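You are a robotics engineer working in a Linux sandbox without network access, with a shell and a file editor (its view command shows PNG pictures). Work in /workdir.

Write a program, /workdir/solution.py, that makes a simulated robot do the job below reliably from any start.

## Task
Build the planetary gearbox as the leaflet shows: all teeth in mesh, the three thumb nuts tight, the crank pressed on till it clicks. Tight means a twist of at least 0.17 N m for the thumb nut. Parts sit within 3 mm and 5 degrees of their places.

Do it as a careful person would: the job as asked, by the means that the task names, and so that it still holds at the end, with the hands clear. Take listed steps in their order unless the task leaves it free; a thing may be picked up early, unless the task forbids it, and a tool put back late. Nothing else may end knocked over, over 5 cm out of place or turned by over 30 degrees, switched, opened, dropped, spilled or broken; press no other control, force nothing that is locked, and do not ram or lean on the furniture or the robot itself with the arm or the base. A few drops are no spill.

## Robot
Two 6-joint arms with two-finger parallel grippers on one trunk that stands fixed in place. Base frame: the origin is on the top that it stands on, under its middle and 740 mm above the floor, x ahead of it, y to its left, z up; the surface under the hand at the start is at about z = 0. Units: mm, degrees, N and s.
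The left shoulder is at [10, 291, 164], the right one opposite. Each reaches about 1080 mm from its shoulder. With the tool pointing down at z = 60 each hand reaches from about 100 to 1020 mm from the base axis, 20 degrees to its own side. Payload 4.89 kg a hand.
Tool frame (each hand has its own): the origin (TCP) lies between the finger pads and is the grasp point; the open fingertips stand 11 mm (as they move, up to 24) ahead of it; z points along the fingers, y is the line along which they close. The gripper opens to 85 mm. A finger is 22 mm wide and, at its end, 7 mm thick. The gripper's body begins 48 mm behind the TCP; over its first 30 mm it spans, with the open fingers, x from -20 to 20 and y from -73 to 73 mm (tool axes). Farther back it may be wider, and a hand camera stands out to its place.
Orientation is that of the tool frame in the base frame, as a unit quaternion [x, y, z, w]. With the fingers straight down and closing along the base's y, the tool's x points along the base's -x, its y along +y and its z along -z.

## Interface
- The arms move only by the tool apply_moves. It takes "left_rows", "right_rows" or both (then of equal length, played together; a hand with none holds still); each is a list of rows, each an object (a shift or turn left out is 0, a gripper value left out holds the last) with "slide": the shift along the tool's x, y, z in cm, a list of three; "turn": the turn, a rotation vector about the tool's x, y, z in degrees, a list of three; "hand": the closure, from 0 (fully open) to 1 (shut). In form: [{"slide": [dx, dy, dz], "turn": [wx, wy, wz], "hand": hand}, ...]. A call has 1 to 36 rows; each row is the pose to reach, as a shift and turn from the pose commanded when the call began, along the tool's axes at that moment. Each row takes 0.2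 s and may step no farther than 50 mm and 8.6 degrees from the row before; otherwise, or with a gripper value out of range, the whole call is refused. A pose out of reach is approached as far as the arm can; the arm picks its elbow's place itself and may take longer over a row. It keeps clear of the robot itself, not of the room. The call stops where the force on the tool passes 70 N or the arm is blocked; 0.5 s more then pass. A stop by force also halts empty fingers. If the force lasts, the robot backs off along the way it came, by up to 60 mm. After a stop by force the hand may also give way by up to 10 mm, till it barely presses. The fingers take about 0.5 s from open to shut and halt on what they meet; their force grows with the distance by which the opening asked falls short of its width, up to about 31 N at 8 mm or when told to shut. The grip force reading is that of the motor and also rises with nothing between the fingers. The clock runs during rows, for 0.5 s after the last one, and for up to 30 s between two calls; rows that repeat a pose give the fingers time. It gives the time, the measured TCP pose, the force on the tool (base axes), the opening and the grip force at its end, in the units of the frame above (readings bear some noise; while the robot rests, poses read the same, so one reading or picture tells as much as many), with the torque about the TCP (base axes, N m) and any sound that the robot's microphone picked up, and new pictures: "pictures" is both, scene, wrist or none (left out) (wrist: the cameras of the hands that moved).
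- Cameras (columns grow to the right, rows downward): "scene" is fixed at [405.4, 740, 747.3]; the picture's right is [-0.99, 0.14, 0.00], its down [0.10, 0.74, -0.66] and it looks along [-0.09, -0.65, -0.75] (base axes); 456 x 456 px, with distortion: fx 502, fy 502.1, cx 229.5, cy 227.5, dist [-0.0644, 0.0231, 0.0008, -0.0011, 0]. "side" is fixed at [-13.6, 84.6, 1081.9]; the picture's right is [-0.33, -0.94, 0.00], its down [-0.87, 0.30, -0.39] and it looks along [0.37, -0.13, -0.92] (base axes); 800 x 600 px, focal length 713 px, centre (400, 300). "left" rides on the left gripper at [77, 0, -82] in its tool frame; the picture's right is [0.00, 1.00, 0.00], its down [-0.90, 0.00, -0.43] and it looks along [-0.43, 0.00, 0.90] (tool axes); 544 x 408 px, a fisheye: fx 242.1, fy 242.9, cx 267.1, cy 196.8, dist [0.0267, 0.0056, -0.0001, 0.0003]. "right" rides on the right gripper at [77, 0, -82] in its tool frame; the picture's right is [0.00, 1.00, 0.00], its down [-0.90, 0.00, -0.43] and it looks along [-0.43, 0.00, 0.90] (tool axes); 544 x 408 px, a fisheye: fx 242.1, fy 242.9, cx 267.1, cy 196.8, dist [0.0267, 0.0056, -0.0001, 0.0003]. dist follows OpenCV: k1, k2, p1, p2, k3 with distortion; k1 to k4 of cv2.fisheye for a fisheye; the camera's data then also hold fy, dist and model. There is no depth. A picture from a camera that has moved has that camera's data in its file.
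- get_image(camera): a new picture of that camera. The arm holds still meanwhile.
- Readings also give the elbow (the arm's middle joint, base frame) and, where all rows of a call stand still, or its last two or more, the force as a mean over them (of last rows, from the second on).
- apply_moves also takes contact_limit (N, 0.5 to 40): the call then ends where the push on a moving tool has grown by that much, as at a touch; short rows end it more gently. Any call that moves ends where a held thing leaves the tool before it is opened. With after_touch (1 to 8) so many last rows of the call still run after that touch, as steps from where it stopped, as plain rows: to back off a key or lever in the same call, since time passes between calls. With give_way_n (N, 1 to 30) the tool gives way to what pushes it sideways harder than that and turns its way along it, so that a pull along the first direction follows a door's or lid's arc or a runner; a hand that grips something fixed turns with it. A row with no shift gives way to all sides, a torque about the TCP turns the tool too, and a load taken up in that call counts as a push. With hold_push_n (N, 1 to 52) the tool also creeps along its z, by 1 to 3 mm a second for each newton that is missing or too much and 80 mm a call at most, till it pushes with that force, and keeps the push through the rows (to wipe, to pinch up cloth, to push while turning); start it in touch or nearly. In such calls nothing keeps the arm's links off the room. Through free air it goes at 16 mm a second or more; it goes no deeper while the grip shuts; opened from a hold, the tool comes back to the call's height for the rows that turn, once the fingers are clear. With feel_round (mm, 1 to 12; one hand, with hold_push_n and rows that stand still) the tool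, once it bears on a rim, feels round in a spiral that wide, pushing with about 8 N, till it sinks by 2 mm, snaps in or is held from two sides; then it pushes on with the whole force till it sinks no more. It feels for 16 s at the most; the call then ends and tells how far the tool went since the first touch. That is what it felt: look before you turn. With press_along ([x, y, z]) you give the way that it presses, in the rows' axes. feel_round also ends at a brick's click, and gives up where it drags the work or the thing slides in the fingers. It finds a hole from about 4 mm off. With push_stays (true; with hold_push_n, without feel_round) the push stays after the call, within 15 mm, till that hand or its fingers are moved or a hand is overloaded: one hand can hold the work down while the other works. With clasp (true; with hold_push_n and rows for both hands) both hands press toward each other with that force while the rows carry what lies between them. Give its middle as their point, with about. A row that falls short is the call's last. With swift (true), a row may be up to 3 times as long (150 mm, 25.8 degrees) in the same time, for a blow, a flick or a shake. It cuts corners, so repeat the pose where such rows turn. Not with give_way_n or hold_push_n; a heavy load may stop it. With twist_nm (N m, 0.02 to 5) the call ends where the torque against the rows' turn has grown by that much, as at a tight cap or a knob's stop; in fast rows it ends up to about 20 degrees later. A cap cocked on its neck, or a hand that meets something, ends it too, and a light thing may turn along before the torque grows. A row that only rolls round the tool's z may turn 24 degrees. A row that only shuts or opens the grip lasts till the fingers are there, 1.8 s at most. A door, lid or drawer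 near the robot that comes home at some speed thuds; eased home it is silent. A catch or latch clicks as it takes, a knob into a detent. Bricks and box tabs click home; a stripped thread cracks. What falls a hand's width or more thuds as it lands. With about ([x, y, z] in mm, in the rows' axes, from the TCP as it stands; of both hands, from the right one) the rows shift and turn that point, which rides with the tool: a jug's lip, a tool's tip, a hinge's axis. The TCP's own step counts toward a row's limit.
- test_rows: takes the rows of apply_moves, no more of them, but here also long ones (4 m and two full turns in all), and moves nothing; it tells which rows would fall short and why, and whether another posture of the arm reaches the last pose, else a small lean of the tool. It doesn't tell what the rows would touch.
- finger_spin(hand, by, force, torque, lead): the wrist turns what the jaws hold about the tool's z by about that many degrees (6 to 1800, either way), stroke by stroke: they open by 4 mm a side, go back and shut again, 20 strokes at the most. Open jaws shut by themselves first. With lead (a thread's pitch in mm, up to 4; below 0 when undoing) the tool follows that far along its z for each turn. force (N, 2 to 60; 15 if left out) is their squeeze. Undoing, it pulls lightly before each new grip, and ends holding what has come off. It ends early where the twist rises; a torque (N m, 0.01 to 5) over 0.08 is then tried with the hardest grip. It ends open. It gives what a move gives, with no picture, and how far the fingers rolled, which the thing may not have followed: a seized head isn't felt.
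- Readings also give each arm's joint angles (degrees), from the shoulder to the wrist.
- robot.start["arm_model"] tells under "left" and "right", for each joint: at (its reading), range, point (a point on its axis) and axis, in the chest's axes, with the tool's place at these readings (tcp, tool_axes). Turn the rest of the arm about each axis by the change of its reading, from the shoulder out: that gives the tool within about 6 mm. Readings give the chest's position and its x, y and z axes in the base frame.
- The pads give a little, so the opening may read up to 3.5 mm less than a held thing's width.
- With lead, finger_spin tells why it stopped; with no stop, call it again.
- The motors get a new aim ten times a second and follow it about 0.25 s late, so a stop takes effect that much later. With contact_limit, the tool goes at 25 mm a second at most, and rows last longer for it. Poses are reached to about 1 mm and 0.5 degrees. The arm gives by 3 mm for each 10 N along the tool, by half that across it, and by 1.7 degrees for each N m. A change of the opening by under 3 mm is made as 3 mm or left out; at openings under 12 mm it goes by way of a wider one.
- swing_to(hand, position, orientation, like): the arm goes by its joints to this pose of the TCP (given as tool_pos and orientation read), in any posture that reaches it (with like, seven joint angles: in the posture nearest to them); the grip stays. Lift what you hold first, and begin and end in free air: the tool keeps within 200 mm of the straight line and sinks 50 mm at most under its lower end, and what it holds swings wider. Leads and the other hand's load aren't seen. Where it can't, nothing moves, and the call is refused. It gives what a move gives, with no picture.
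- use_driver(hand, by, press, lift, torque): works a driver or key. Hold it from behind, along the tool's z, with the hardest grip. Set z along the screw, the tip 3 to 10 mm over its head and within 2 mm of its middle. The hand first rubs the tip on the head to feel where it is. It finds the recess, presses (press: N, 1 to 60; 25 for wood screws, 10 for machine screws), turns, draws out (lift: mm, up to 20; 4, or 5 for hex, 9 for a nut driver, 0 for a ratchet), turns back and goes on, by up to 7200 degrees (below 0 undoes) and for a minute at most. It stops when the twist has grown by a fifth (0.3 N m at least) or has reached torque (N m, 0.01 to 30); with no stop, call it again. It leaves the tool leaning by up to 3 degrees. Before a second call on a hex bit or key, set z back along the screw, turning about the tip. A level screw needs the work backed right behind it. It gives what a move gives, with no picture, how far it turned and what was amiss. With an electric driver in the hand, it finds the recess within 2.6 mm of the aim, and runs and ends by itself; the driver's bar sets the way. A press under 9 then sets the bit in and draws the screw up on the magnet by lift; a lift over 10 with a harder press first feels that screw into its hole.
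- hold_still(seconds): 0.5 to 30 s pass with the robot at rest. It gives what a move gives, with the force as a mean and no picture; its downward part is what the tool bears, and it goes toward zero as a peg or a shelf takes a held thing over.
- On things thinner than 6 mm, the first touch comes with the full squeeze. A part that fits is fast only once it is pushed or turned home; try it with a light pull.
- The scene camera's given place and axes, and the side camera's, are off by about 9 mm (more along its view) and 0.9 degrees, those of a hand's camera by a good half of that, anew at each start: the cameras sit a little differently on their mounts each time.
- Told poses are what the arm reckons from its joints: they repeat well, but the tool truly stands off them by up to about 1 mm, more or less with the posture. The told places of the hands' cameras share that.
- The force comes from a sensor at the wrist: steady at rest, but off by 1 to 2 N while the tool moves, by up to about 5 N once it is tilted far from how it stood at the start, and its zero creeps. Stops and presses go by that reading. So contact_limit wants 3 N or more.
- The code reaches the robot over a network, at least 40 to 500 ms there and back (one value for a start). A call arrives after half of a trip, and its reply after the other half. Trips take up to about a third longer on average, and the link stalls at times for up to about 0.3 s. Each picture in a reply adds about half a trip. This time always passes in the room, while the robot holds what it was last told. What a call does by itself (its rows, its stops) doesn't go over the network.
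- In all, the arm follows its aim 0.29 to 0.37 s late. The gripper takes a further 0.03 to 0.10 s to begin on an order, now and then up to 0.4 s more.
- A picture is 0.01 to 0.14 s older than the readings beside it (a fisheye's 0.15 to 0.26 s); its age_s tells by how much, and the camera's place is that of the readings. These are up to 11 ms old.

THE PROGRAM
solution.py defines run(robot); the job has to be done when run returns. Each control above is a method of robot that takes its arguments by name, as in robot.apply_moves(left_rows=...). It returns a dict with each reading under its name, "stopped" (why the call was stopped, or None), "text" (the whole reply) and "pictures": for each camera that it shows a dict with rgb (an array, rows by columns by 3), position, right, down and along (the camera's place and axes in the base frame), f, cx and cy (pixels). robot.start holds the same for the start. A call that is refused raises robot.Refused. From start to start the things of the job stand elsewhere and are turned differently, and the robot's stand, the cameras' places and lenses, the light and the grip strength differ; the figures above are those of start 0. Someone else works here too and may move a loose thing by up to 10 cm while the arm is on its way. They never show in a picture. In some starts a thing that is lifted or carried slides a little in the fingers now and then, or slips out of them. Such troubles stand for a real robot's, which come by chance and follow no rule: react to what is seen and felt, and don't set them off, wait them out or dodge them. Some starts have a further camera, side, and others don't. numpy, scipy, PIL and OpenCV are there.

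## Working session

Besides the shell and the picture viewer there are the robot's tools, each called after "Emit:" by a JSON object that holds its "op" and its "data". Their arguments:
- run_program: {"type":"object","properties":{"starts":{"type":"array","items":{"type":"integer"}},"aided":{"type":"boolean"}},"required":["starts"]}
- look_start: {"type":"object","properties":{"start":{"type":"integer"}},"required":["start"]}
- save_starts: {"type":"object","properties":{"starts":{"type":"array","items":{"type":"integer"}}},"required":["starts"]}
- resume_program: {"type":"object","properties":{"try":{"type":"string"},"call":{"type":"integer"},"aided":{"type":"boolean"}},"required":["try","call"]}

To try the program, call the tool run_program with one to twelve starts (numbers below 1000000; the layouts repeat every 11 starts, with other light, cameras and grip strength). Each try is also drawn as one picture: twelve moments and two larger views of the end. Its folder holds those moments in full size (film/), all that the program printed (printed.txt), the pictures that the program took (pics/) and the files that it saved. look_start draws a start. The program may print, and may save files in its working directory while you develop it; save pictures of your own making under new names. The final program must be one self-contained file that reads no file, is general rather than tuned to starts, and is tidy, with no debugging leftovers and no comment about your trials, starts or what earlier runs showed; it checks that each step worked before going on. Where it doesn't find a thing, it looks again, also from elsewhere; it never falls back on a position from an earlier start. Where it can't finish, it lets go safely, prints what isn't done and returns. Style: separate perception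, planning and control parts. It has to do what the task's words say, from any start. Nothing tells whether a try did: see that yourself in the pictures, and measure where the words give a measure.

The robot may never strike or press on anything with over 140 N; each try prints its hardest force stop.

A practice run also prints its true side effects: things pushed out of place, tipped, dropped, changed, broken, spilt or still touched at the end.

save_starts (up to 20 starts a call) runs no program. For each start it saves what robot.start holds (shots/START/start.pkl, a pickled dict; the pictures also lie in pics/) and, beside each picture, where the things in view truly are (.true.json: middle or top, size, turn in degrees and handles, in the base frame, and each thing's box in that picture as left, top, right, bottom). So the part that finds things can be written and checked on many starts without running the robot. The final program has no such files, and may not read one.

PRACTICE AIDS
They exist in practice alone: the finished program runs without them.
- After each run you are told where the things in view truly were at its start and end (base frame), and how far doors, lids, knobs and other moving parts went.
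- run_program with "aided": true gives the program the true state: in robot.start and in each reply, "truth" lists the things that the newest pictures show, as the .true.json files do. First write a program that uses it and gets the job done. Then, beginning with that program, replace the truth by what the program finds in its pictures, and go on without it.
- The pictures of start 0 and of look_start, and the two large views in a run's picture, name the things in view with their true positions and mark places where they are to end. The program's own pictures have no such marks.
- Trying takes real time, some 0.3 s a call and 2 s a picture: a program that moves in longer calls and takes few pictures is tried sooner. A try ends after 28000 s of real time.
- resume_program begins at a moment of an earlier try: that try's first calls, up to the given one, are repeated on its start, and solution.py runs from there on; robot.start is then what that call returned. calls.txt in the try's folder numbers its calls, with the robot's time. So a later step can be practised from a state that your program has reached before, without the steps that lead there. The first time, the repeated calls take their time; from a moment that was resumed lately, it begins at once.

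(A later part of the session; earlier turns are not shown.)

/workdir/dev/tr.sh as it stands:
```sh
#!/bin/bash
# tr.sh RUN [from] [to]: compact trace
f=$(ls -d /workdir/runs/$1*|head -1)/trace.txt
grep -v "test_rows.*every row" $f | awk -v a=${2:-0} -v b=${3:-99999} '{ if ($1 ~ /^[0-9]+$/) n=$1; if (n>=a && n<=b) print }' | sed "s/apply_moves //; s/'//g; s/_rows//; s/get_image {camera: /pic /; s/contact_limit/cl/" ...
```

```bash
cd /workdir; W=200 dev/tr.sh 020_start1 | grep -E "#|STOP|finger_spin" | cut -c1-190 | sed -n 1,260p
```

```text
   # calib left [ 76.93   0.2  -81.75] [-0.05 -0.25  0.06] 0.9599125364431487 [ 6.06 -0.75 -4.56] [ 0.09 -0.18 -0.33] [296.93  92.71   0.37] yaw 39.08 tilt 0.01 0.7252609603340292
   # calib right [ 76.86  -0.12 -81.62] [-0.01  0.87  0.03] 0.9600886917960089 [-1.08  4.48 -0.9 ] [ 0.06 -0.15  0.25] [297.14  92.92   0.58] yaw 39.28 tilt 0.01 0.761744966442953
   # new ring gear [310.28 294.08  -0.36] yaw 32.35 tilt 0.00 0.81 1
   # new bearing bridge [ 401.6  -138.02   -0.12] yaw 23.09 tilt 0.00 0.91 1
   # new planet carrier [258.6  427.83  -0.01] yaw 62.24 tilt 0.00 0.97 1
   # new sun gear [ 96.66 139.26  -0.06] yaw 61.06 tilt 0.00 0.73 1
   # new planet gear [442.95 199.12   0.  ] yaw 15.15 tilt 0.00 0.69 3
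   # new planet gear [474.69 446.53  -0.04] yaw 5.04 tilt 0.00 0.79 2
   # new planet gear [396.94 571.25  -0.01] yaw -1.34 tilt 0.00 0.79 1
   # new crank [ 387.66 -415.23   11.77] yaw 156.85 tilt 90.00 0.96 1
   # new thumb nut [463.12 136.28  -0.02] yaw -0.43 tilt 0.00 0.99 3
   # new thumb nut [ 349.14 -309.7    -0.01] yaw -0.52 tilt 0.00 0.97 2
   # new thumb nut [ 240.3  -171.46   -0.01] yaw 0.78 tilt 0.00 1.0 1
   # new spacer [166.95   7.27  -0.01] yaw 8.73 tilt 0.00 1.0 3
   # new spacer [193.33 -33.36  -0.01] yaw 0.10 tilt 0.00 1.0 2
   # new spacer [ 204.48 -280.57   -0.01] yaw 2.50 tilt 0.00 1.0 1
   # ===== ring gear checkpoint 66
   # plan ring gear left True part [310.28 294.08  -0.36] yaw 32.35 tilt 0.00 pick yaw -3 tilt 0 goal [297.14  92.92  10.  ] yaw 39.28 tilt 0.00 tilt 0
   # top fit [310.97 295.63  -0.57] yaw 32.45 tilt 0.00 0.79 1322
   # plan ring gear left True part [310.97 295.63  -0.57] yaw 32.45 tilt 0.00 pick yaw -3 tilt 0 goal [297.14  92.92  10.  ] yaw 39.28 tilt 0.00 tilt 0
   # both fit [311.05 295.43  -0.02] yaw 32.46 tilt 0.00 0.77 2325 close 0.79 1068
   # gripped 12.1 12.0 seen [-0.45  0.37 -0.7 ] [ 0.22 -0.   -0.32] 0.76 679
   # in hand [ 0.12  0.07 -0.14] [-0.12  0.1  -0.06] 0.71 628 moved 0.2
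   #     base [296.78  92.95   0.52] yaw 39.06 tilt 0.01 0.76 250 moved [-0.35  0.03  0.52]
   # in hand [ 0.01  0.13 -0.13] [-0.11  0.11 -0.11] 0.71 627 moved 0.23
   #     base [296.44  92.78   0.98] yaw 39.56 tilt 0.00 0.84 387 moved [-0.34 -0.18  0.98]
86 {left: 36, cl: 5.0} t=129.4 p=[292.5, 149.6, 84.3] F=[0.7, 1.2, 1.7] M=[-0.15, 0.14, -0.14] w=12.1 g=41.0 STOP row 7 (left hand): TOUCH 
   # stopped at 56.64 [-0.22 -0.3 ] [ 0.02  0.06 -0.22]
87 {left: 8, hold_push_n: 9.0, feel_round: 2.5} t=135.1 p=[292.7, 150.1, 37.3] F=[0.5, -0.2, 2.3] M=[-0.02, 0.05, -0.02] w=12.1 g=41.1 STOP row 8 (left hand): it sank and bears again, or is 
88 {left: 3, cl: 5.0} t=136.4 p=[292.6, 150.1, 37.3] F=[1.1, -0.3, 1.5] M=[0.01, 0.11, -0.01] w=12.1 g=41.0 STOP row 3 (left hand): TOUCH 
   # stopped at 9.43 [0.66 0.36] [0. 0. 0.]
   #     ring gear [297.85  93.1    9.97] yaw 40.41 tilt 0.00 0.74 1100 moved [ 1.41  0.32 -0.03]
   #     base [297.36  92.46  -0.28] yaw 40.53 tilt 0.00 0.84 249 moved [-0.48 -0.65 -0.28]
   # seated ring gear [ 0.   -0.01 -0.05] -0.0 0.74 1085
   # ===== planet carrier checkpoint 91
   # plan planet carrier left False part [258.6  427.83  -0.01] yaw 62.24 tilt 0.00 pick yaw 2 tilt 10 goal [299.94 440.04   0.  ] yaw 62.24 tilt 0.00 tilt 10
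   # top fit [259.8  429.12  -0.3 ] yaw 62.37 tilt 0.00 0.97 323
   # plan planet carrier left False part [259.8  429.12  -0.3 ] yaw 62.37 tilt 0.00 pick yaw 2 tilt 10 goal [299.94 420.04   0.  ] yaw 62.37 tilt 0.00 tilt 10
   # both fit [259.76 428.97  -0.13] yaw 62.40 tilt 0.00 0.92 523 close 0.91 211
   # gripped 9.9 10.0 seen [ 0.38 -0.   -1.  ] [0.43 0.15 0.06] 0.92 142
   # in hand [-0.3  -0.28  0.51] [-0.17 -0.23 -0.04] 0.95 146 moved 0.66
106 {left: 9, cl: 3.0} t=167.9 p=[300.9, 456.3, 34.5] F=[0.8, 0.8, 1.1] M=[-0.11, 0.09, 0.02] w=9.9 g=40.8 STOP row 9 (left hand): TOUCH 
   # plan planet carrier left True part [299.94 420.04   0.  ] yaw 62.37 tilt 0.00 pick yaw -28 tilt 0 goal [297.36  92.46  10.  ] yaw 40.53 tilt 0.00 tilt 0
   # top fit [299.75 419.65  -0.06] yaw 62.48 tilt 0.00 0.95 320
   # plan planet carrier left True part [299.75 419.65  -0.06] yaw 62.48 tilt 0.00 pick yaw -28 tilt 0 goal [297.36  92.46  10.  ] yaw 40.53 tilt 0.00 tilt 0
   # both fit [299.86 419.79  -0.16] yaw 62.44 tilt 0.00 0.94 597 close 0.96 282
   # gripped 20.1 20.0 seen [-0.41 -0.11 -0.11] [ 0.42 -0.09  0.11] 0.88 197
   # in hand [0.03 0.29 1.49] [-0.1  -2.98  0.09] 0.9 203 moved 1.79
   # SLID
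   #     ring gear [297.66  93.83  10.02] yaw 40.40 tilt 0.00 0.83 813 moved [-0.18  0.73  0.02]
   #     base [297.25  93.41   0.51] yaw 39.57 tilt 0.00 0.82 214 moved [0.07 0.22 0.51]
   # in hand [-0.02  0.02 -0.04] [-0.26  0.03 -0.15] 0.89 200 moved 0.12
   #     ring gear [297.71  93.73  10.05] yaw 40.37 tilt 0.00 0.76 1102 moved [ 0.05 -0.09  0.05]
   #     base [297.28  93.37   0.32] yaw 39.75 tilt 0.00 0.79 413 moved [-0.02  0.06  0.32]
126 {left: 36, cl: 5.0} t=199.7 p=[317.6, 69.4, 36.0] F=[0.9, 0.4, 2.0] M=[0.0, 0.11, 0.01] w=20.1 g=41.1 STOP row 36 (left hand): TOUCH 
   # stopped at 10.1 [0.18 0.68] [ 0.11  0.13 -0.18]
   #     ring gear [297.52  93.67  10.04] yaw 40.40 tilt 0.00 0.72 1152 moved [-0.2  -0.06  0.04]
   #     base [297.01  93.25  -0.22] yaw 40.06 tilt 0.00 0.74 253 moved [-0.07 -0.06 -0.22]
   #     planet carrier [297.54  92.9    9.99] yaw 39.44 tilt 0.00 0.94 271 moved [ 0.46 -0.41 -0.01]
   # seated planet carrier [ 0.03 -0.03 -0.14] -0.0 0.93 270
   # ===== planet gear checkpoint 129
   # plan planet gear left True part [442.95 199.12   0.  ] yaw 15.15 tilt 0.00 pick yaw -45 tilt 0 goal [310.18 126.6   18.  ] yaw 12.31 tilt 0.00 tilt 0
   # top fit [443.01 201.52   0.07] yaw 15.66 tilt 0.00 0.8 189
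   # plan planet gear left True part [443.01 201.52   0.07] yaw 15.66 tilt 0.00 pick yaw -44 tilt 0 goal [310.18 126.6   18.  ] yaw 12.31 tilt 0.00 tilt 0
   # both fit [442.78 201.38   1.02] yaw 15.55 tilt 0.00 0.8 353 close 0.88 185
   # gripped 19.5 20.0 seen [-0.5   0.11  0.51] [0.07 3.08 0.92] 0.86 76
   # in hand [ 0.7   0.12 -3.3 ] [-0.19 -1.31  3.39] 0.79 69 moved 3.53
   # SLID
   #     ring gear [297.48  93.67  10.15] yaw 40.37 tilt 0.00 0.74 1049 moved [-0.04 -0.    0.15]
   #     base [297.08  93.21  -0.24] yaw 39.76 tilt 0.00 0.69 250 moved [ 0.11 -0.04 -0.24]
   #     planet carrier [297.13  92.8   10.01] yaw 39.52 tilt 0.00 0.95 293 moved [-0.37 -0.09  0.01]
   # in hand [-0.43  0.09 -0.25] [ 0.03 -2.93  0.06] 0.74 67 moved 0.62
   #     ring gear [297.3   93.55  10.13] yaw 40.41 tilt 0.00 0.71 1827 moved [-0.18 -0.12  0.13]
   #     base [296.99  93.11   0.08] yaw 39.64 tilt 0.00 0.77 518 moved [0.09 0.02 0.08]
   #     planet carrier [297.05  92.69  10.16] yaw 39.41 tilt 0.00 0.84 290 moved [0.1  0.01 0.16]
147 {left: 26, cl: 5.0} t=233.6 p=[311.3, 125.5, 54.3] F=[0.6, 0.5, 1.8] M=[-0.05, 0.05, -0.01] w=19.2 g=40.7 STOP row 25 (left hand): TOUCH 
   # stopped at 19.48 [0.27 0.6 ] [ 0.12 -0.11 -0.36]
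   #     ring gear [297.85  93.25  10.17] yaw 40.01 tilt 0.00 0.68 917 moved [ 0.55 -0.31  0.17]
   #     base [296.9   92.74  -0.02] yaw 40.12 tilt 0.00 0.86 263 moved [-0.64 -0.06 -0.02]
   #     planet carrier [296.96  92.06   9.84] yaw 37.66 tilt 0.00 0.82 123 moved [-0.63 -0.33 -0.16]
   # seated planet gear [ 0.24 -0.31  1.1 ] -1.1 0.5 99
   # ===== planet gear checkpoint 150
   # plan planet gear left True part [474.69 446.53  -0.04] yaw 5.04 tilt 0.00 pick yaw -40 tilt 0 goal [261.28  87.26  18.  ] yaw 14.73 tilt 0.00 tilt 0
   # top fit [474.68 448.97  -0.12] yaw 3.81 tilt 0.00 0.85 203
   # plan planet gear left True part [474.68 448.97  -0.12] yaw 3.81 tilt 0.00 pick yaw -41 tilt 0 goal [261.28  87.26  18.  ] yaw 14.73 tilt 0.00 tilt 0
   # both fit [474.4  448.76   0.78] yaw 3.54 tilt 0.00 0.83 373 close 0.86 181
   # gripped 20.1 20.0 seen [-0.71  0.12  0.19] [ 0.04 -0.14  0.54] 0.92 83
   # in hand [ 0.56  0.08 -0.39] [-0.12  0.5   0.84] 0.83 78 moved 0.67
   #     ring gear [298.05  93.89   9.97] yaw 40.02 tilt 0.00 0.75 1021 moved [ 0.2   0.64 -0.03]
   #     base [297.34  93.22  -0.57] yaw 39.99 tilt 0.00 0.69 237 moved [ 0.24 -0.16 -0.57]
   #     planet carrier [297.38  93.09  10.15] yaw 37.43 tilt 0.00 0.87 201 moved [0.21 0.39 0.15]
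   # in hand [ 0.36  0.1  -0.35] [ 0.06 -0.03  0.25] 0.81 74 moved 0.52
   #     ring gear [298.06  93.66  10.03] yaw 40.04 tilt 0.00 0.74 1681 moved [ 0.01 -0.23  0.03]
   #     base [297.33  92.81  -0.09] yaw 40.14 tilt 0.00 0.7 470 moved [-0.01 -0.18 -0.09]
   #     planet carrier [297.52  92.58  10.18] yaw 38.12 tilt 0.00 0.66 126 moved [ 0.14 -0.28  0.18]
168 {left: 26, cl: 5.0} t=266.2 p=[261.6, 87.4, 56.5] F=[0.6, 0.6, 1.9] M=[-0.08, 0.08, 0.0] w=20.1 g=40.5 STOP row 25 (left hand): TOUCH 
   # stopped at 17.84 [ 0.04 -0.22] [ 0.08 -0.03 -0.1 ]
   #     ring gear [297.96  93.04   9.91] yaw 40.31 tilt 0.00 0.78 889 moved [-0.1  -0.61 -0.09]
   #     base [297.23  92.57  -0.21] yaw 41.07 tilt 0.00 0.81 217 moved [-0.01  0.38 -0.21]
   #     planet carrier [297.94  92.56  10.21] yaw 39.84 tilt 0.00 0.62 62 moved [0.51 0.6  0.21]
   # seated planet gear [0.52 0.74 0.32] -0.8 0.71 116
   # ===== planet gear checkpoint 171
   # plan planet gear left True part [396.94 571.25  -0.01] yaw -1.34 tilt 0.00 pick yaw -31 tilt 0 goal [321.    64.92  18.  ] yaw 11.26 tilt 0.00 tilt 0
   # top fit [397.29 572.99  -0.13] yaw 29.00 tilt 0.00 0.86 205
   # plan planet gear left True part [397.29 572.99  -0.13] yaw 29.00 tilt 0.00 pick yaw -31 tilt 0 goal [321.    64.92  18.  ] yaw 41.26 tilt 0.00 tilt 0
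   # both fit [397.11 572.8    0.44] yaw 28.74 tilt 0.00 0.84 376 close 0.85 179
   # gripped 19.5 20.0 seen [-0.82  0.18 -0.45] [ 0.22 -0.74 -0.17] 0.88 79
   # in hand [-0.74 -0.32  0.67] [-0.04 -0.87 -0.31] 0.91 84 moved 1.0
   #     ring gear [298.18  93.61   9.95] yaw 40.22 tilt 0.00 0.8 1011 moved [ 0.22  0.57 -0.05]
   #     base [297.56  93.18   0.43] yaw 40.04 tilt 0.00 0.75 207 moved [0.12 0.03 0.43]
   #     planet carrier [297.86  93.24   9.96] yaw 38.08 tilt 0.00 0.93 161 moved [-0.3   0.11 -0.04]
   # in hand [ 0.77  0.24 -0.92] [ 0.11 -0.48 -0.54] 0.89 82 moved 1.26
   #     ring gear [298.13  93.42   9.93] yaw 40.26 tilt 0.00 0.78 1792 moved [-0.05 -0.19 -0.07]
   #     base [297.53  93.08  -0.49] yaw 39.88 tilt 0.00 0.71 439 moved [ 0.01  0.1  -0.49]
   #     planet carrier [297.91  92.94  10.58] yaw 38.12 tilt 0.00 0.83 208 moved [ 0.1  -0.11  0.58]
189 {left: 26, cl: 5.0} t=300.2 p=[320.3, 64.4, 56.3] F=[-0.1, 0.3, 0.8] M=[-0.04, -0.01, 0.0] w=19.5 g=40.4 STOP row 26 (left hand): TOUCH 
   # stopped at 17.4 [-0.05 -0.2 ] [-0.06  0.02  0.05]
   #     ring gear [298.25  93.35   9.83] yaw 40.24 tilt 0.00 0.77 1065 moved [ 0.12 -0.07 -0.17]
   #     base [297.74  93.12  -1.33] yaw 39.80 tilt 0.00 0.72 261 moved [ 0.09  0.1  -1.33]
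   #     planet carrier [298.1   92.82   9.99] yaw 40.23 tilt 0.00 0.61 50 moved [ 0.06 -0.05 -0.01]
   # seated planet gear [-0.25  0.23  1.64] 0.9 0.77 153
   # ===== sun gear checkpoint 192
   # plan sun gear left True part [ 96.66 139.26  -0.06] yaw 61.06 tilt 0.00 pick yaw -14 tilt 0 goal [297.74  93.12  18.  ] yaw 55.19 tilt 0.00 tilt 0
   # top fit [ 97.25 139.38   0.19] yaw 0.37 tilt 0.00 0.84 197
   # plan sun gear left True part [ 97.25 139.38   0.19] yaw 0.37 tilt 0.00 pick yaw -15 tilt 0 goal [297.74  93.12  18.  ] yaw -4.81 tilt 0.00 tilt 0
   # both fit [ 97.26 139.17   0.54] yaw 0.59 tilt 0.00 0.78 350 close 0.77 165
   # gripped 17.7 18.0 seen [-0.01 -0.12 -0.82] [ 0.54 -0.66  0.63] 0.75 88
   # in hand [-0.21  0.05  0.59] [ 0.24  1.13 -0.81] 0.81 92 moved 0.83
   #     ring gear [298.25  93.35  10.  ] yaw 40.24 tilt 0.00 0.73 1050 moved [-0.  0.  0.]
   #     base [297.74  93.12  -0.  ] yaw 39.80 tilt 0.00 0.66 218 moved [0. 0. 0.]
   #     planet carrier [297.86  93.32   9.97] yaw 38.78 tilt 0.00 0.67 66 moved [-0.24  0.5  -0.03]
   # in hand [-0.08  0.19 -0.78] [ 0.87 -3.47 -0.91] 0.73 88 moved 1.38
   #     ring gear [298.25  93.35  10.  ] yaw 40.24 tilt 0.00 0.67 1777 moved [0. 0. 0.]
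   #     base [297.74  93.12  -0.  ] yaw 39.80 tilt 0.00 0.71 497 moved [0. 0. 0.]
   #     planet carrier [297.86  93.32  10.  ] yaw 38.78 tilt 0.00 0.22 15 moved [ 0. -0.  0.]
210 {left: 28, cl: 5.0} t=332.6 p=[297.7, 92.9, 67.4] F=[0.6, 0.4, 1.8] M=[-0.06, 0.06, 0.0] w=17.7 g=40.3 STOP row 28 (left hand): TOUCH 
   # stopped at 17.91 [-0.27  0.07] [ 0.21  0.02 -0.18]
   #     ring gear [298.25  93.35  10.  ] yaw 40.24 tilt 0.00 0.62 783 moved [ 0. -0.  0.]
   #     base [297.74  93.12  -0.  ] yaw 39.80 tilt 0.00 0.77 253 moved [ 0.  0. -0.]
   #     planet carrier [297.86  93.32  10.  ] yaw 38.78 tilt 0.00 0.12 2 moved [ 0. -0.  0.]
   #     sun gear [297.74  93.12  18.  ] yaw -10.62 tilt 0.00 0.58 100 moved [0. 0. 0.]
   # seated sun gear [ 0.08 -0.11  0.62] 0.1 0.58 101
   # ===== spacer checkpoint 213
   # plan spacer left True part [166.95   7.27  -0.01] yaw 8.73 tilt 0.00 pick yaw -21 tilt 0 goal [253.25 146.52  30.  ] yaw 0.00 tilt 0.00 tilt 0
   # top fit [168.11   8.09  -0.04] yaw 6.68 tilt 0.00 0.95 55
   # plan spacer left True part [168.11   8.09  -0.04] yaw 6.68 tilt 0.00 pick yaw -23 tilt 0 goal [253.25 146.52  30.  ] yaw 0.00 tilt 0.00 tilt 0
   # both fit [168.12   8.17   0.09] yaw 6.88 tilt 0.00 0.93 126 close 0.91 72
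   # gripped 14.9 15.0 seen [-0.27 -0.06 -0.17] [-0.01 -0.13  0.  ] 0.92 23
   # in hand [0.02 0.02 0.06] [-0.   -0.03  0.  ] 0.48 12 moved 0.06
   #     ring gear [298.25  93.35  10.  ] yaw 40.24 tilt 0.00 0.6 692 moved [ 0. -0.  0.]
   #     base [297.74  93.12  -0.  ] yaw 39.80 tilt 0.00 0.78 239 moved [0. 0. 0.]
   #     planet carrier [297.86  93.32  10.  ] yaw 38.78 tilt 0.00 0.05 1 moved [ 0. -0.  0.]
   #     sun gear [297.74  93.12  18.  ] yaw -10.62 tilt 0.00 0.69 105 moved [0. 0. 0.]
   # in hand [ 0.11  0.02 -0.06] [-0.01 -0.07 -0.  ] 0.48 11 moved 0.13
   #     ring gear [298.25  93.35  10.  ] yaw 40.24 tilt 0.00 0.61 1100 moved [0. 0. 0.]
   #     base [297.25  92.57  -0.23] yaw 39.91 tilt 0.00 0.84 436 moved [-0.49 -0.55 -0.23]
   #     planet carrier [297.86  93.32  10.  ] yaw 38.78 tilt 0.00 0.05 1 moved [ 0. -0.  0.]
   #     sun gear [297.74  93.12  18.  ] yaw -10.62 tilt 0.00 0.66 114 moved [0. 0. 0.]
231 {left: 35, cl: 5.0} t=367.5 p=[253.5, 145.2, 56.0] F=[0.5, 0.3, 1.7] M=[-0.04, 0.05, 0.01] w=14.9 g=40.4 STOP row 35 (left hand): TOUCH 
   # stopped at 29.51 [ 0.42 -0.57] [-0.17  0.2   0.21]
   #     ring gear [298.25  93.35  10.  ] yaw 40.24 tilt 0.00 0.53 371 moved [0. 0. 0.]
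   #     planet carrier [297.86  93.32  10.  ] yaw 38.78 tilt 0.00 0.31 5 moved [ 0. -0.  0.]
   #     sun gear [297.74  93.12  18.  ] yaw -10.62 tilt 0.00 0.5 32 moved [0. 0. 0.]
   # seated spacer [0. 0. 0.] 0.0 0.47 33
   # ===== spacer checkpoint 234
   # plan spacer right True part [193.33 -33.36  -0.01] yaw 0.10 tilt 0.00 pick yaw 0 tilt 0 goal [273.38  27.3   30.  ] yaw 0.00 tilt 0.00 tilt 0
   # top fit [193.24 -32.65   0.02] yaw -0.02 tilt 0.00 1.0 68
   # plan spacer right True part [193.24 -32.65   0.02] yaw -0.02 tilt 0.00 pick yaw 0 tilt 0 goal [273.38  27.3   30.  ] yaw 0.00 tilt 0.00 tilt 0
   # both fit [193.23 -32.62   0.14] yaw -0.10 tilt 0.00 1.0 146 close 1.0 78
   # gripped 14.3 15.0 seen [ 0.15  0.07 -0.16] [ 0.02 -0.07  0.  ] 1.0 22
   # in hand [-0.22  0.01  0.12] [ 0.   -0.52  0.  ] 1.0 22 moved 0.21
   #     ring gear [298.21  93.72   9.86] yaw 40.48 tilt 0.00 0.79 1119 moved [-0.04  0.36 -0.14]
   #     planet carrier [297.82  93.68  10.  ] yaw 39.01 tilt 0.00 0.0 0 moved [0. 0. 0.]
   #     sun gear [297.83  93.64  17.98] yaw -10.61 tilt 0.00 0.73 128 moved [ 0.14  0.16 -0.02]
   # in hand [-0.1   0.04 -0.03] [-0.   -0.19  0.  ] 0.73 16 moved 0.09
   #     ring gear [298.21  93.72  10.  ] yaw 40.48 tilt 0.00 0.77 1728 moved [0. 0. 0.]
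   #     planet carrier [297.82  93.68  10.  ] yaw 39.01 tilt 0.00 0.0 0 moved [0. 0. 0.]
   #     sun gear [297.83  93.64  18.  ] yaw -10.61 tilt 0.00 0.66 215 moved [0. 0. 0.]
254 {right: 34, cl: 5.0} t=408.6 p=[274.4, 28.0, 56.0] F=[0.1, 0.9, 0.7] M=[-0.14, -0.02, 0.05] w=14.3 g=40.5 STOP row 34 (right hand): TOUCH 
   # stopped at 30.05 [0.69 0.43] [-0.03 -0.04 -0.13]
   #     ring gear [298.21  93.72  10.  ] yaw 40.48 tilt 0.00 0.83 794 moved [0. 0. 0.]
   #     planet carrier [297.82  93.68  10.  ] yaw 39.01 tilt 0.00 0.0 0 moved [0. 0. 0.]
   #     sun gear [297.83  93.64  18.  ] yaw -10.61 tilt 0.00 0.59 89 moved [0. 0. 0.]
   # seated spacer [0. 0. 0.] 0.0 0.54 37
   # ===== spacer checkpoint 257
   # plan spacer right False part [ 204.48 -280.57   -0.01] yaw 2.50 tilt 0.00 pick yaw 17 tilt 15 goal [ 159.99 -100.01    0.  ] yaw 2.50 tilt 0.00 tilt 15
   # top fit [ 204.46 -279.42    0.01] yaw -0.02 tilt 0.00 1.0 68
   # plan spacer right False part [ 204.46 -279.42    0.01] yaw -0.02 tilt 0.00 pick yaw 15 tilt 15 goal [ 159.99 -120.01    0.  ] yaw -0.02 tilt 0.00 tilt 15
   # both fit [ 204.48 -279.54   -0.48] yaw -0.02 tilt 0.00 0.99 124 close 1.0 57
   # gripped 14.3 15.0 seen [ 0.18 -0.06 -0.07] [0.03 0.35 0.04] 1.0 21
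   # in hand [-0.16  0.04  0.08] [ 0.04 -0.35  0.04] 1.0 21 moved 0.16
272 {right: 9, cl: 3.0} t=437.6 p=[165.5, -118.5, 27.3] F=[-0.3, 0.3, 0.3] M=[-0.08, -0.01, 0.04] w=14.3 g=40.6 STOP row 9 (right hand): TOUCH 
   # plan spacer right True part [ 159.99 -120.01    0.  ] yaw -0.02 tilt 0.00 pick yaw 15 tilt 0 goal [365.62 105.18  30.  ] yaw 0.00 tilt 0.00 tilt 0
   # top fit [ 159.84 -120.08    0.02] yaw 0.01 tilt 0.00 1.0 69
   # plan spacer right True part [ 159.84 -120.08    0.02] yaw 0.01 tilt 0.00 pick yaw 15 tilt 0 goal [365.62 105.18  30.  ] yaw 0.00 tilt 0.00 tilt 0
   # both fit [ 159.82 -120.07    0.12] yaw -0.07 tilt 0.00 1.0 146 close 1.0 77
   # gripped 14.3 15.0 seen [-0.31  0.15 -0.25] [-0.03 -0.1  -0.  ] 0.91 20
   # in hand [0.04 0.04 0.02] [-0.04  0.24 -0.  ] 0.91 20 moved 0.05
   #     ring gear [298.21  93.72  10.  ] yaw 40.48 tilt 0.00 0.72 514 moved [0. 0. 0.]
   #     planet carrier [297.82  93.68  10.  ] yaw 39.01 tilt 0.00 0.29 5 moved [0. 0. 0.]
   #     sun gear [297.83  93.64  18.  ] yaw -10.61 tilt 0.00 0.9 66 moved [0. 0. 0.]
   # in hand [-0.1   0.    0.07] [-0.02 -0.15 -0.  ] 1.0 22 moved 0.11
   #     ring gear [298.21  93.72  10.  ] yaw 40.48 tilt 0.00 0.78 1562 moved [0. 0. 0.]
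   #     planet carrier [297.82  93.68  10.  ] yaw 39.01 tilt 0.00 0.13 5 moved [0. 0. 0.]
   #     sun gear [297.83  93.64  18.  ] yaw -10.61 tilt 0.00 0.94 302 moved [ 0. -0.  0.]
292 {right: 34, cl: 5.0} t=468.9 p=[365.2, 105.0, 54.6] F=[-0.1, -0.2, 0.9] M=[-0.01, -0.02, 0.03] w=14.3 g=40.4 STOP row 34 (right hand): TOUCH 
   # stopped at 28.64 [-0.25 -0.1 ] [ 0.07  0.01 -0.12]
   #     ring gear [297.98  93.64   9.75] yaw 40.45 tilt 0.00 0.84 1103 moved [-0.23 -0.08 -0.25]
   #     planet carrier [297.58  93.6   10.  ] yaw 38.98 tilt 0.00 0.0 0 moved [0. 0. 0.]
   #     sun gear [297.6   93.56  18.  ] yaw -10.64 tilt 0.00 0.94 234 moved [0. 0. 0.]
   # seated spacer [ 0. -0.  0.] 0.0 0.85 58
   # ===== bearing bridge checkpoint 295
   # plan bearing bridge right True part [ 401.6  -138.02   -0.12] yaw 23.09 tilt 0.00 pick yaw 8 tilt 0 goal [296.97  92.85  45.  ] yaw 40.12 tilt 0.00 tilt 0
   # top fit [ 401.66 -137.88    0.03] yaw 23.07 tilt 0.00 0.84 955
   # new bearing bridge [ 401.66 -137.88    0.03] yaw 23.07 tilt 0.00 0.84 0
   # plan bearing bridge right True part [ 401.66 -137.88    0.03] yaw 23.07 tilt 0.00 pick yaw 8 tilt 0 goal [296.97  92.85  45.  ] yaw 40.12 tilt 0.00 tilt 0
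   # both fit [ 401.72 -137.94   -0.19] yaw 23.09 tilt 0.00 0.8 1653 close 0.76 703
   # gripped 31.9 31.0 seen [-0.34  0.15 -0.44] [ 0.33 -1.17  0.05] 0.69 449
   # in hand [-0.17  0.11  0.22] [0.01 0.17 0.11] 0.56 368 moved 0.32
   #     ring gear [297.98  93.64  10.  ] yaw 40.45 tilt 0.00 0.75 949 moved [0. 0. 0.]
   #     planet carrier [297.58  93.6   10.  ] yaw 38.98 tilt 0.00 0.0 0 moved [0. 0. 0.]
   #     sun gear [297.6   93.56  18.  ] yaw -10.64 tilt 0.00 0.78 188 moved [0. 0. 0.]
   # in hand [-0.18  0.    0.21] [0.07 0.22 0.07] 0.76 497 moved 0.29
   #     ring gear [297.98  93.64  10.  ] yaw 40.45 tilt 0.00 0.75 1229 moved [0. 0. 0.]
   #     planet carrier [297.58  93.6   10.  ] yaw 38.98 tilt 0.00 0.0 0 moved [0. 0. 0.]
   #     sun gear [297.6   93.56  18.  ] yaw -10.64 tilt 0.00 0.62 53 moved [ 0. -0.  0.]
313 {right: 30, cl: 5.0} t=501.0 p=[297.8, 92.8, 75.4] F=[-0.3, 0.1, 1.0] M=[0.01, -0.02, -0.01] w=31.9 g=40.3 STOP row 30 (right hand): TOUCH 
   # stopped at 45.07 [ 0.83 -0.08] [ 0.02 -0.15 -0.22]
   #     ring gear [297.98  93.64  10.  ] yaw 40.45 tilt 0.00 0.73 626 moved [0. 0. 0.]
   #     planet carrier [297.58  93.6   10.  ] yaw 38.98 tilt 0.00 0.0 0 moved [0. 0. 0.]
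   # seated bearing bridge [0. 0. 0.] 0.0 0.46 336
   # ===== thumb nut checkpoint 316
   # plan thumb nut left True part [463.12 136.28  -0.02] yaw -0.43 tilt 0.00 pick yaw 0 tilt 0 goal [252.18 146.    50.  ] yaw 0.00 tilt 0.00 tilt 0
   # top fit [463.32 137.66  -0.09] yaw -0.11 tilt 0.00 0.98 130
   # plan thumb nut left True part [463.32 137.66  -0.09] yaw -0.11 tilt 0.00 pick yaw 0 tilt 0 goal [252.18 146.    50.  ] yaw 0.00 tilt 0.00 tilt 0
   # both fit [463.31 137.53  -0.08] yaw 0.02 tilt 0.00 0.94 242 close 0.94 117
   # gripped 23.6 23.5 seen [-0.06 -0.17 -0.34] [-0.03  1.81  0.05] 0.98 56
   # in hand [ 0.54 -0.15 -0.48] [-0.14  0.84  0.03] 0.98 51 moved 0.67
   #     ring gear [297.98  93.64  10.  ] yaw 40.45 tilt 0.00 0.7 659 moved [ 0. -0.  0.]
   #     planet carrier [297.58  93.6   10.  ] yaw 38.98 tilt 0.00 0.0 0 moved [0. 0. 0.]
   # in hand [-0.39  0.16  0.26] [ 0.03 -0.47  0.03] 0.91 48 moved 0.46
   #     ring gear [297.98  93.64  10.  ] yaw 40.45 tilt 0.00 0.68 1053 moved [ 0. -0.  0.]
   #     planet carrier [297.58  93.6   10.  ] yaw 38.98 tilt 0.00 0.0 0 moved [0. 0. 0.]
336 {left: 9, cl: 5.0} t=538.2 p=[251.9, 145.7, 82.3] F=[0.0, 0.6, 0.8] M=[0.06, 0.06, 0.04] w=22.9 g=40.7 STOP row 8 (left hand): TOUCH 
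   # stopped at 55.44 [ 0.01 -0.26] [ 0.08 -0.07  0.07]
337 finger_spin {hand: left, by: 360, lead: 1.0} t=557.0 p=[251.8, 145.4, 82.0] F=[0.2, 0.1, 0.9] M=[0.02, 0.04, 0.0] w=34.7 g=0.0  fingers rolled: 360.0 | strokes: 3
   #     ring gear [297.98  93.64  10.  ] yaw 40.45 tilt 0.00 0.43 307 moved [0. 0. 0.]
   # seated thumb nut [ 0.09 -0.13  5.49] 1.2 0.89 109
340 finger_spin {hand: left, by: 1440, lead: 1.0} t=628.1 p=[251.7, 147.2, 78.2] F=[0.8, 0.1, 1.3] M=[0.03, 0.09, 0.0] w=34.7 g=0.1  fingers rolled: 1080.0 | strokes: 7
   #     ring gear [297.98  93.64  10.  ] yaw 40.45 tilt 0.00 0.46 319 moved [0. 0. 0.]
   # seated thumb nut [0.17 1.24 2.32] 1.5 0.86 105
343 finger_spin {hand: left, by: 360, lead: 1.0} t=654.0 p=[251.9, 147.6, 77.1] F=[0.9, 0.7, 0.9] M=[-0.07, 0.1, -0.01] w=34.7 g=0.1  fingers rolled: 360.0 | strokes: 3
   #     ring gear [297.98  93.64  10.  ] yaw 40.45 tilt 0.00 0.27 191 moved [0. 0. 0.]
   # seated thumb nut [0.01 2.06 1.04] 2.0 0.83 101
346 finger_spin {hand: left, by: 360, lead: 1.0} t=679.5 p=[251.0, 148.8, 77.6] F=[0.4, 0.3, 0.3] M=[-0.02, 0.06, 0.02] w=34.7 g=0.1  fingers rolled: 360.0 | strokes: 3
   #     ring gear [297.98  93.64  10.  ] yaw 40.45 tilt 0.00 0.21 142 moved [0. 0. 0.]
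   # seated thumb nut [-0.09  3.02 -0.1 ] 1.9 0.81 99
349 finger_spin {hand: left, by: 360, lead: 1.0} t=714.0 p=[250.9, 149.2, 76.5] F=[0.5, 0.0, 1.2] M=[0.02, 0.06, 0.0] w=34.7 g=0.2 STOP it turns too hard, or the strokes slip, at about 0.36 
   #     ring gear [297.98  93.64  10.  ] yaw 40.45 tilt 0.00 0.15 102 moved [0. 0. 0.]
   # seated thumb nut [0.09 3.33 0.25] 1.5 0.87 106
```

```bash
cd /workdir; W=260 dev/tr.sh 020_start6 | grep -E "#|STOP|finger_spin" | grep -vE "#     (ring|planet|sun|base)|# plan|# new|both fit" | cut -c1-230 | sed -n 1,150p
```

```text
   # calib left [ 74.45   0.13 -76.83] [-0.04 -0.28 -0.01] 0.9713467048710601 [ -3.44  -2.07 -17.73] [-0.15  0.4  -0.27] [275.    -1.41   0.36] yaw 41.39 tilt 0.01 0.776
   # calib right [ 76.93  -0.04 -81.65] [0.13 0.93 0.03] 0.9658246656760773 [-0.71  0.52  7.04] [0.19 0.58 0.39] [275.11  -0.19   0.23] yaw 41.19 tilt 0.01 0.7816722972972973
   # ===== ring gear checkpoint 65
   # top fit [322.67 189.73  -0.84] yaw 28.51 tilt 0.00 0.82 1378
   # gripped 12.0 12.0 seen [-0.32  0.34  0.11] [0.43 0.02 0.06] 0.81 754
   # in hand [ 0.05  0.14 -0.39] [-0.22 -0.1  -0.12] 0.91 853 moved 0.42
   # in hand [ 0.04  0.13 -0.35] [-0.19 -0.1  -0.16] 0.88 823 moved 0.4
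86 {left: 18, cl: 5.0} t=171.6 p=[268.8, 55.5, 37.0] F=[-0.1, 1.0, 0.9] M=[-0.1, -0.08, 0.03] w=12.0 g=43.3 STOP row 18 (left hand): TOUCH 
   # stopped at 9.9 [-0.09 -0.02] [-0.02 -0.01 -0.01]
   # seated ring gear [-0.    0.   -0.02] 0.0 0.85 1246
   # ===== planet carrier checkpoint 89
   # top fit [551.96 325.87  -0.26] yaw 28.45 tilt 0.00 0.97 308
   # gripped 20.0 20.0 seen [-0.19  0.35  0.34] [ 0.38 -0.14  0.16] 0.96 217
   # in hand [-0.22 -0.04  0.4 ] [-0.29 -0.23 -0.1 ] 0.87 195 moved 0.46
   # in hand [-0.05  0.03 -0.12] [-0.23 -0.53 -0.09] 0.86 195 moved 0.21
107 {left: 36, cl: 5.0} t=221.9 p=[294.8, -23.9, 36.5] F=[-0.4, 0.4, 1.2] M=[-0.05, -0.03, 0.02] w=20.0 g=42.8 STOP row 36 (left hand): TOUCH 
   # stopped at 10.27 [-0.25  0.16] [-0.01 -0.02  0.13]
   # seated planet carrier [-0.05  0.04  0.36] -0.0 0.88 258
   # ===== planet gear checkpoint 110
   # top fit [206.26 166.71   0.01] yaw 2.54 tilt 0.00 0.84 189
   # gripped 19.5 20.0 seen [-0.14  0.14  0.06] [0.22 0.49 0.18] 0.94 87
   # in hand [ 0.    0.24 -0.09] [ 0.12 -0.64  0.44] 0.94 88 moved 0.34
   # in hand [ 0.18  0.07 -0.23] [ 0.13 -0.46 -0.01] 0.86 81 moved 0.36
128 {left: 26, cl: 5.0} t=261.4 p=[286.6, 32.3, 55.4] F=[-0.5, 0.0, 1.0] M=[-0.03, -0.1, 0.02] w=19.5 g=43.0 STOP row 26 (left hand): TOUCH 
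   # stopped at 17.64 [ 0.06 -0.24] [-0.11  0.01 -0.08]
   # seated planet gear [ 0.16 -0.32 -0.45] -0.3 0.72 134
   # ===== planet gear checkpoint 131
   # top fit [446.75 140.12   0.14] yaw 9.05 tilt 0.00 0.86 198
   # gripped 20.0 20.0 seen [ 0.16  0.28 -0.21] [0.18 0.23 0.36] 0.98 96
   # in hand [ 0.03  0.14 -0.27] [ 0.04 -1.13 -0.61] 0.89 87 moved 0.42
   # in hand [-0.06  0.13 -0.01] [ 0.07 -0.46 -0.45] 0.86 84 moved 0.2
149 {left: 27, cl: 5.0} t=302.2 p=[239.1, -8.4, 56.1] F=[-0.1, 0.5, 0.6] M=[-0.11, -0.02, 0.02] w=20.0 g=43.2 STOP row 27 (left hand): TOUCH 
   # stopped at 17.74 [-0.2  -0.45] [-0.24  0.12 -0.05]
   # seated planet gear [-0.14 -0.17 -0.39] -0.2 0.71 129
   # ===== planet gear checkpoint 152
   # top fit [490.71 407.25   0.07] yaw 26.50 tilt 0.00 0.83 193
   # gripped 20.0 20.0 seen [-0.5   0.21  0.02] [ 0.3  -1.74  0.22] 0.95 89
   # in hand [-0.34 -0.76  0.54] [ 0.95  0.99 -9.51] 0.96 86 moved 2.52
   # SLID
   # in hand [ 0.67  0.64 -0.15] [ 0.05  1.85 -1.71] 0.92 83 moved 0.95
170 {left: 26, cl: 5.0} t=343.3 p=[298.2, -28.5, 64.9] F=[-1.0, -0.3, -0.7] M=[0.0, 0.03, 0.0] w=18.7 g=42.9 STOP row 17 (left hand): TOUCH 
   # stopped at 26.64 [-0.67 -0.67] [-0.06  0.3  -0.35]
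172 {left: 3, cl: 5.0} t=363.7 p=[297.7, -30.5, 55.7] F=[0.2, 4.1, 0.6] M=[0.11, 0.11, 0.02] w=18.7 g=43.1 STOP row 3 (left hand): TOUCH 
   # stopped at 17.43 [-1.07 -2.56] [-0.25  0.07  0.24]
   # seated planet gear [-0.62 -0.06  1.22] 2.8 0.8 161
   # ===== sun gear checkpoint 175
   # top fit [139.26 117.15   0.02] yaw 21.52 tilt 0.00 0.9 213
   # gripped 17.7 18.0 seen [-0.21  0.16 -0.57] [ 0.01 -1.11  0.37] 0.9 102
   # in hand [-0.69  0.05  0.54] [-0.01 -0.87 -2.07] 0.87 98 moved 0.87
   # in hand [-0.3   0.06 -0.17] [-0.01 -0.84 -2.13] 0.86 95 moved 0.56
193 {left: 28, cl: 5.0} t=404.1 p=[275.6, -0.7, 68.0] F=[0.0, 0.8, 0.8] M=[0.04, 0.0, 0.02] w=17.7 g=42.7 STOP row 28 (left hand): TOUCH 
   # stopped at 18.33 [0.4  0.49] [ 0.15  0.07 -0.14]
   # seated sun gear [ 0.3  -0.2   0.57] 2.3 0.83 120
   # ===== spacer checkpoint 196
   # top fit [ 244.22 -126.94   -0.  ] yaw 0.00 tilt 0.00 1.0 68
   # gripped 14.3 15.0 seen [ 0.13 -0.09 -0.25] [ 0.01  0.16 -0.  ] 1.0 24
   # in hand [-0.37 -0.03  0.36] [ 0.   -0.04  0.  ] 1.0 24 moved 0.51
   # in hand [-0.06 -0.03  0.11] [ 0.01  0.25 -0.  ] 0.96 23 moved 0.14
216 {right: 34, cl: 5.0} t=454.9 p=[230.0, 51.2, 56.6] F=[0.1, 0.2, 0.7] M=[-0.05, 0.0, 0.05] w=14.3 g=42.8 STOP row 34 (right hand): TOUCH 
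   # stopped at 29.92 [0.34 0.01] [-0.15  0.07  0.16]
   # seated spacer [0. 0. 0.] 0.0 0.65 46
   # ===== spacer checkpoint 219
   # top fit [ 119.47 -139.17    0.04] yaw 0.01 tilt 0.00 1.0 65
   # gripped 14.3 15.0 seen [ 0.37 -0.03 -0.64] [0.   0.61 0.  ] 0.96 23
   # in hand [-0.78  0.   -0.13] [ 0.01 -0.69 -0.  ] 1.0 24 moved 0.72
   # find gearbox [275.52  -0.88   9.56] yaw 41.10 tilt 0.00 0.6877256317689531
   # SETBACK the gearbox is not where it was checkpoint 235
   # in hand [-0.8   0.04 -0.12] [ 0.   -0.82 -0.  ] 1.0 24 moved 0.73
240 {right: 9, cl: 3.0} t=495.1 p=[119.7, -139.1, 25.7] F=[0.0, -0.4, 0.8] M=[0.03, 0.02, 0.01] w=14.3 g=42.6 STOP row 9 (right hand): TOUCH 
   # top fit [ 119.51 -138.7     0.04] yaw 0.01 tilt 0.00 1.0 67
   # gripped 14.3 15.0 seen [ 0.41 -0.12 -0.85] [-0.01  0.44 -0.  ] 1.0 24
   # in hand [-0.55  0.01  0.47] [ 0.   -0.62  0.  ] 1.0 24 moved 0.68
   # in hand [ 4.6  -0.06 -4.29] [ 0.02  2.38 -0.01] 0.55 12 moved 6.11
260 {right: 34, cl: 5.0} t=532.8 p=[253.1, -65.2, 56.1] F=[0.3, -0.2, 0.6] M=[0.03, 0.01, 0.04] w=14.3 g=42.9 STOP row 34 (right hand): TOUCH 
   # stopped at 29.62 [-0.18  0.54] [-0.02  0.16 -0.22]
   # seated spacer [0. 0. 0.] 0.0 0.49 34
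   # ===== spacer checkpoint 263
   # top fit [ 428.33 -234.19   -0.01] yaw 0.00 tilt 0.00 1.0 66
   # gripped 14.3 15.0 seen [ 0.11 -0.09 -0.38] [-0.    0.08 -0.  ] 1.0 24
   # in hand [-0.24  0.01  0.14] [ 0.01 -0.45  0.  ] 1.0 24 moved 0.24
   # in hand [-0.27 -0.    0.18] [ 0.01 -0.48  0.  ] 1.0 24 moved 0.29
281 {right: 34, cl: 5.0} t=572.0 p=[343.8, 13.7, 56.5] F=[-0.7, -0.4, 1.0] M=[0.06, -0.11, 0.02] w=14.3 g=43.1 STOP row 34 (right hand): TOUCH 
   # stopped at 29.79 [0.16 0.42] [ 0.02 -0.05 -0.01]
   # seated spacer [0. 0. 0.] 0.0 0.87 61
   # ===== bearing bridge checkpoint 284
   # top fit [ 364.03 -361.59   -0.05] yaw 47.67 tilt 0.00 0.84 932
   # gripped 30.7 31.0 seen [-0.11 -0.07 -0.37] [ 0.22 -1.37  0.4 ] 0.68 446
294 {right: 6} t=593.0 p=[363.9, -361.6, 75.3] F=[-0.8, -0.1, -0.3] M=[-0.01, -0.09, 0.01] w=0.0 g=30.8 STOP row 6 (right hand): the held thing left the tool; the commanded pose is now the measured one 
   # SETBACK a part slipped out of the right hand checkpoint 294
   # examined bearing bridge [ 362.22 -359.55    0.7 ] yaw 41.25 tilt 0.00 0.75 1372
   # top fit [ 362.43 -359.51   -0.11] yaw 41.20 tilt 0.00 0.84 957
   # gripped 30.4 31.0 seen [-0.31  0.15 -0.47] [-0.42 -1.98  0.09] 0.74 454
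   # in hand [ 0.16 -0.54 -0.56] [-0.88  1.82 -0.57] 0.53 322 moved 1.15
   # in hand [ 0.09 -0.14  0.01] [-0.03  0.76 -0.16] 0.71 423 moved 0.37
322 {right: 30, cl: 5.0} t=638.7 p=[276.1, 0.3, 89.3] F=[-0.3, -0.2, 0.9] M=[0.05, -0.06, 0.05] w=30.4 g=42.6 STOP row 15 (right hand): TOUCH 
   # stopped at 59.28 [0.8  0.23] [-0.16 -0.07  0.  ]
323 {right: 8, hold_push_n: 9.0, feel_round: 2.5} t=647.7 p=[276.6, -0.4, 74.6] F=[-0.2, -0.9, 1.5] M=[0.1, 0.02, 0.05] w=30.4 g=42.1 STOP row 8 (right hand): it sank and bears again, or is held from two sides; the commanded pose 
324 {right: 3, cl: 5.0} t=649.3 p=[276.6, -0.4, 74.6] F=[0.0, -0.5, 0.9] M=[0.11, 0.0, 0.05] w=30.4 g=42.4 STOP row 3 (right hand): TOUCH 
   # stopped at 44.58 [ 1.04 -0.41] [0. 0. 0.]
   # seated bearing bridge [ 0. -0. -0.] 0.0 0.49 319
   # ===== thumb nut checkpoint 327
   # top fit [ 312.81 -168.9    -0.16] yaw -1.78 tilt 0.00 1.0 127
   # gripped 22.9 23.5 seen [-0.15 -0.03 -0.27] [ 0.04 -1.29  0.04] 1.0 53
   # in hand [-0.07  0.02  1.24] [-0.03  1.42  0.01] 1.0 56 moved 1.25
   # in hand [-0.22 -0.01  1.38] [0.01 0.83 0.04] 1.0 56 moved 1.4
345 {right: 9, cl: 5.0} t=687.9 p=[229.9, 52.4, 83.6] F=[-0.5, -0.6, 0.7] M=[0.08, 0.0, 0.05] w=22.9 g=43.1 STOP row 9 (right hand): TOUCH 
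   # stopped at 56.55 [0.64 0.33] [-0.11  0.07  0.22]
346 finger_spin {hand: right, by: 360, lead: 1.0} t=708.3 p=[229.3, 51.6, 82.8] F=[0.1, -0.5, -0.1] M=[0.03, 0.01, 0.04] w=34.8 g=0.0  fingers rolled: 360.0 | strokes: 3
   # seated thumb nut [-0.09  0.18  4.97] 0.4 0.99 120
349 finger_spin {hand: right, by: 1440, lead: 1.0} t=779.4 p=[227.9, 51.5, 79.4] F=[0.1, -0.5, 0.3] M=[0.07, 0.03, 0.03] w=34.8 g=0.1  fingers rolled: 1100.0 | strokes: 7
   # seated thumb nut [-1.38 -0.09  2.52] 0.2 0.99 120
352 finger_spin {hand: right, by: 360, lead: 1.0} t=808.0 p=[227.6, 51.2, 78.8] F=[-0.5, -0.4, -0.1] M=[0.05, -0.04, 0.01] w=35.6 g=0.1  fingers rolled: 360.0 | strokes: 3
   # seated thumb nut [-1.67 -0.35  1.01] 0.4 0.98 119
355 finger_spin {hand: right, by: 360, lead: 1.0} t=842.2 p=[227.8, 51.6, 77.4] F=[0.3, -0.3, -0.2] M=[0.04, 0.04, 0.04] w=36.4 g=0.0  fingers rolled: 359.0 | strokes: 3
   # seated thumb nut [-1.58 -0.22  0.76] 0.2 0.99 120
358 finger_spin {hand: right, by: 360, lead: 1.0} t=875.5 p=[227.6, 51.6, 77.2] F=[0.6, -0.7, 0.3] M=[0.08, 0.09, 0.03] w=35.9 g=0.0 STOP it turns too hard, or the strokes slip, at about 0.46 N m fingers rolled: 36.0 | strokes: 4 
   # seated thumb nut [-1.5  -0.12  0.72] 0.2 0.98 118
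   # SETBACK the thumb nut does not run down its thread checkpoint 360
   # top fit [448.77 -44.75  -0.11] yaw -0.59 tilt 0.00 1.0 128
   # gripped 23.7 23.5 seen [ 0.   -0.   -0.21] [-0.09 -0.36  0.04] 1.0 57
   # in hand [-0.44  0.08  0.28] [-0.03 -1.97 -0.01] 0.95 39 moved 0.41
   # find gearbox [272.04  -0.01   9.63] yaw 70.17 tilt 0.00 0.5065398335315101
   # SETBACK the gearbox is not where it was checkpoint 377
   # in hand [-0.25 -0.05  0.28] [-0.02  0.77  0.02] 1.0 54 moved 0.46
382 {right: 9, cl: 3.0} t=920.0 p=[449.4, -44.0, 27.2] F=[-0.1, -0.6, 0.7] M=[0.06, -0.01, 0.02] w=22.9 g=42.8 STOP row 9 (right hand): TOUCH 
   # top fit [449.14 -44.17  -0.12] yaw 0.55 tilt 0.00 1.0 125
   # gripped 22.9 23.5 seen [-0.4  -0.01  0.13] [ 0.01 -1.06 -0.02] 0.98 53
   # in hand [-0.56 -0.12  0.61] [-0.03  0.04  0.02] 0.87 47 moved 0.84
   # in hand [ 0.4  -0.04 -0.36] [-0.06 -0.47  0.01] 0.91 49 moved 0.58
   # stopped at 52.8 [0.27 0.28] [-0.16  0.08 -0.14]
403 finger_spin {hand: right, by: 360, lead: 1.0} t=978.2 p=[284.1, -66.7, 76.4] F=[0.2, -0.4, 0.5] M=[0.04, 0.03, 0.04] w=0.0 g=34.5 STOP the grip shut on nothing fingers rolled: 220.0 | strokes: 2 | stopped: the grip shut on not
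   # seated thumb nut [0. 0. 0.] 0.0 0.0 0
406 finger_spin {hand: right, by: 1440, lead: 1.0} t=984.1 p=[284.1, -66.6, 76.2] F=[0.3, -0.7, 0.2] M=[0.08, 0.06, 0.02] w=0.0 g=34.7 STOP the jaws are shut, and hold nothing fingers rolled: 0.0 | strokes: 0 | stopped: the jaws a
   # seated thumb nut [0. 0. 0.] 0.0 0.0 0
409 finger_spin {hand: right, by: 360, lead: 1.0} t=989.1 p=[284.1, -66.6, 76.2] F=[0.4, -1.0, 0.3] M=[0.13, 0.05, 0.02] w=0.0 g=34.1 STOP the jaws are shut, and hold nothing fingers rolled: 0.0 | strokes: 0 | stopped: the jaws ar
   # seated thumb nut [0. 0. 0.] 0.0 0.0 0
412 finger_spin {hand: right, by: 360, lead: 1.0} t=994.0 p=[284.1, -66.6, 76.1] F=[0.6, -0.5, 0.1] M=[0.06, 0.1, 0.01] w=0.0 g=34.6 STOP the jaws are shut, and hold nothing fingers rolled: 0.0 | strokes: 0 | stopped: the jaws are
   # seated thumb nut [0. 0. 0.] 0.0 0.0 0
415 finger_spin {hand: right, by: 360, lead: 1.0} t=999.0 p=[284.1, -66.6, 76.1] F=[0.5, -0.9, 0.0] M=[0.11, 0.07, 0.02] w=0.0 g=34.7 STOP the jaws are shut, and hold nothing fingers rolled: 0.0 | strokes: 0 | stopped: the jaws ar
   # seated thumb nut [0. 0. 0.] 0.0 0.0 0
   # SETBACK the thumb nut does not run down its thread checkpoint 417
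   # top fit [ 400.28 -139.52   -0.12] yaw -1.93 tilt 0.00 1.0 127
   # gripped 22.9 23.5 seen [-0.31 -0.    0.32] [ 0.01 -0.81  0.02] 1.0 55
   # in hand [-0.3  -0.03  0.34] [-0.    0.21  0.01] 1.0 56 moved 0.47
   # find gearbox [272.     0.03   9.73] yaw 10.19 tilt 0.00 0.5213984327908379
   # SETBACK the gearbox is not where it was checkpoint 434
   # in hand [-0.08 -0.09  0.14] [ 0.04  0.71 -0.  ] 1.0 56 moved 0.25
   # top fit [ 400.66 -138.98   -0.1 ] yaw 0.00 tilt 0.00 1.0 127
   # gripped 22.9 23.5 seen [-0.34 -0.06  0.14] [ 0.03 -0.8  -0.02] 1.0 54
   # in hand [-0.1  -0.02  0.13] [-0.02  0.9   0.  ] 1.0 55 moved 0.27
```

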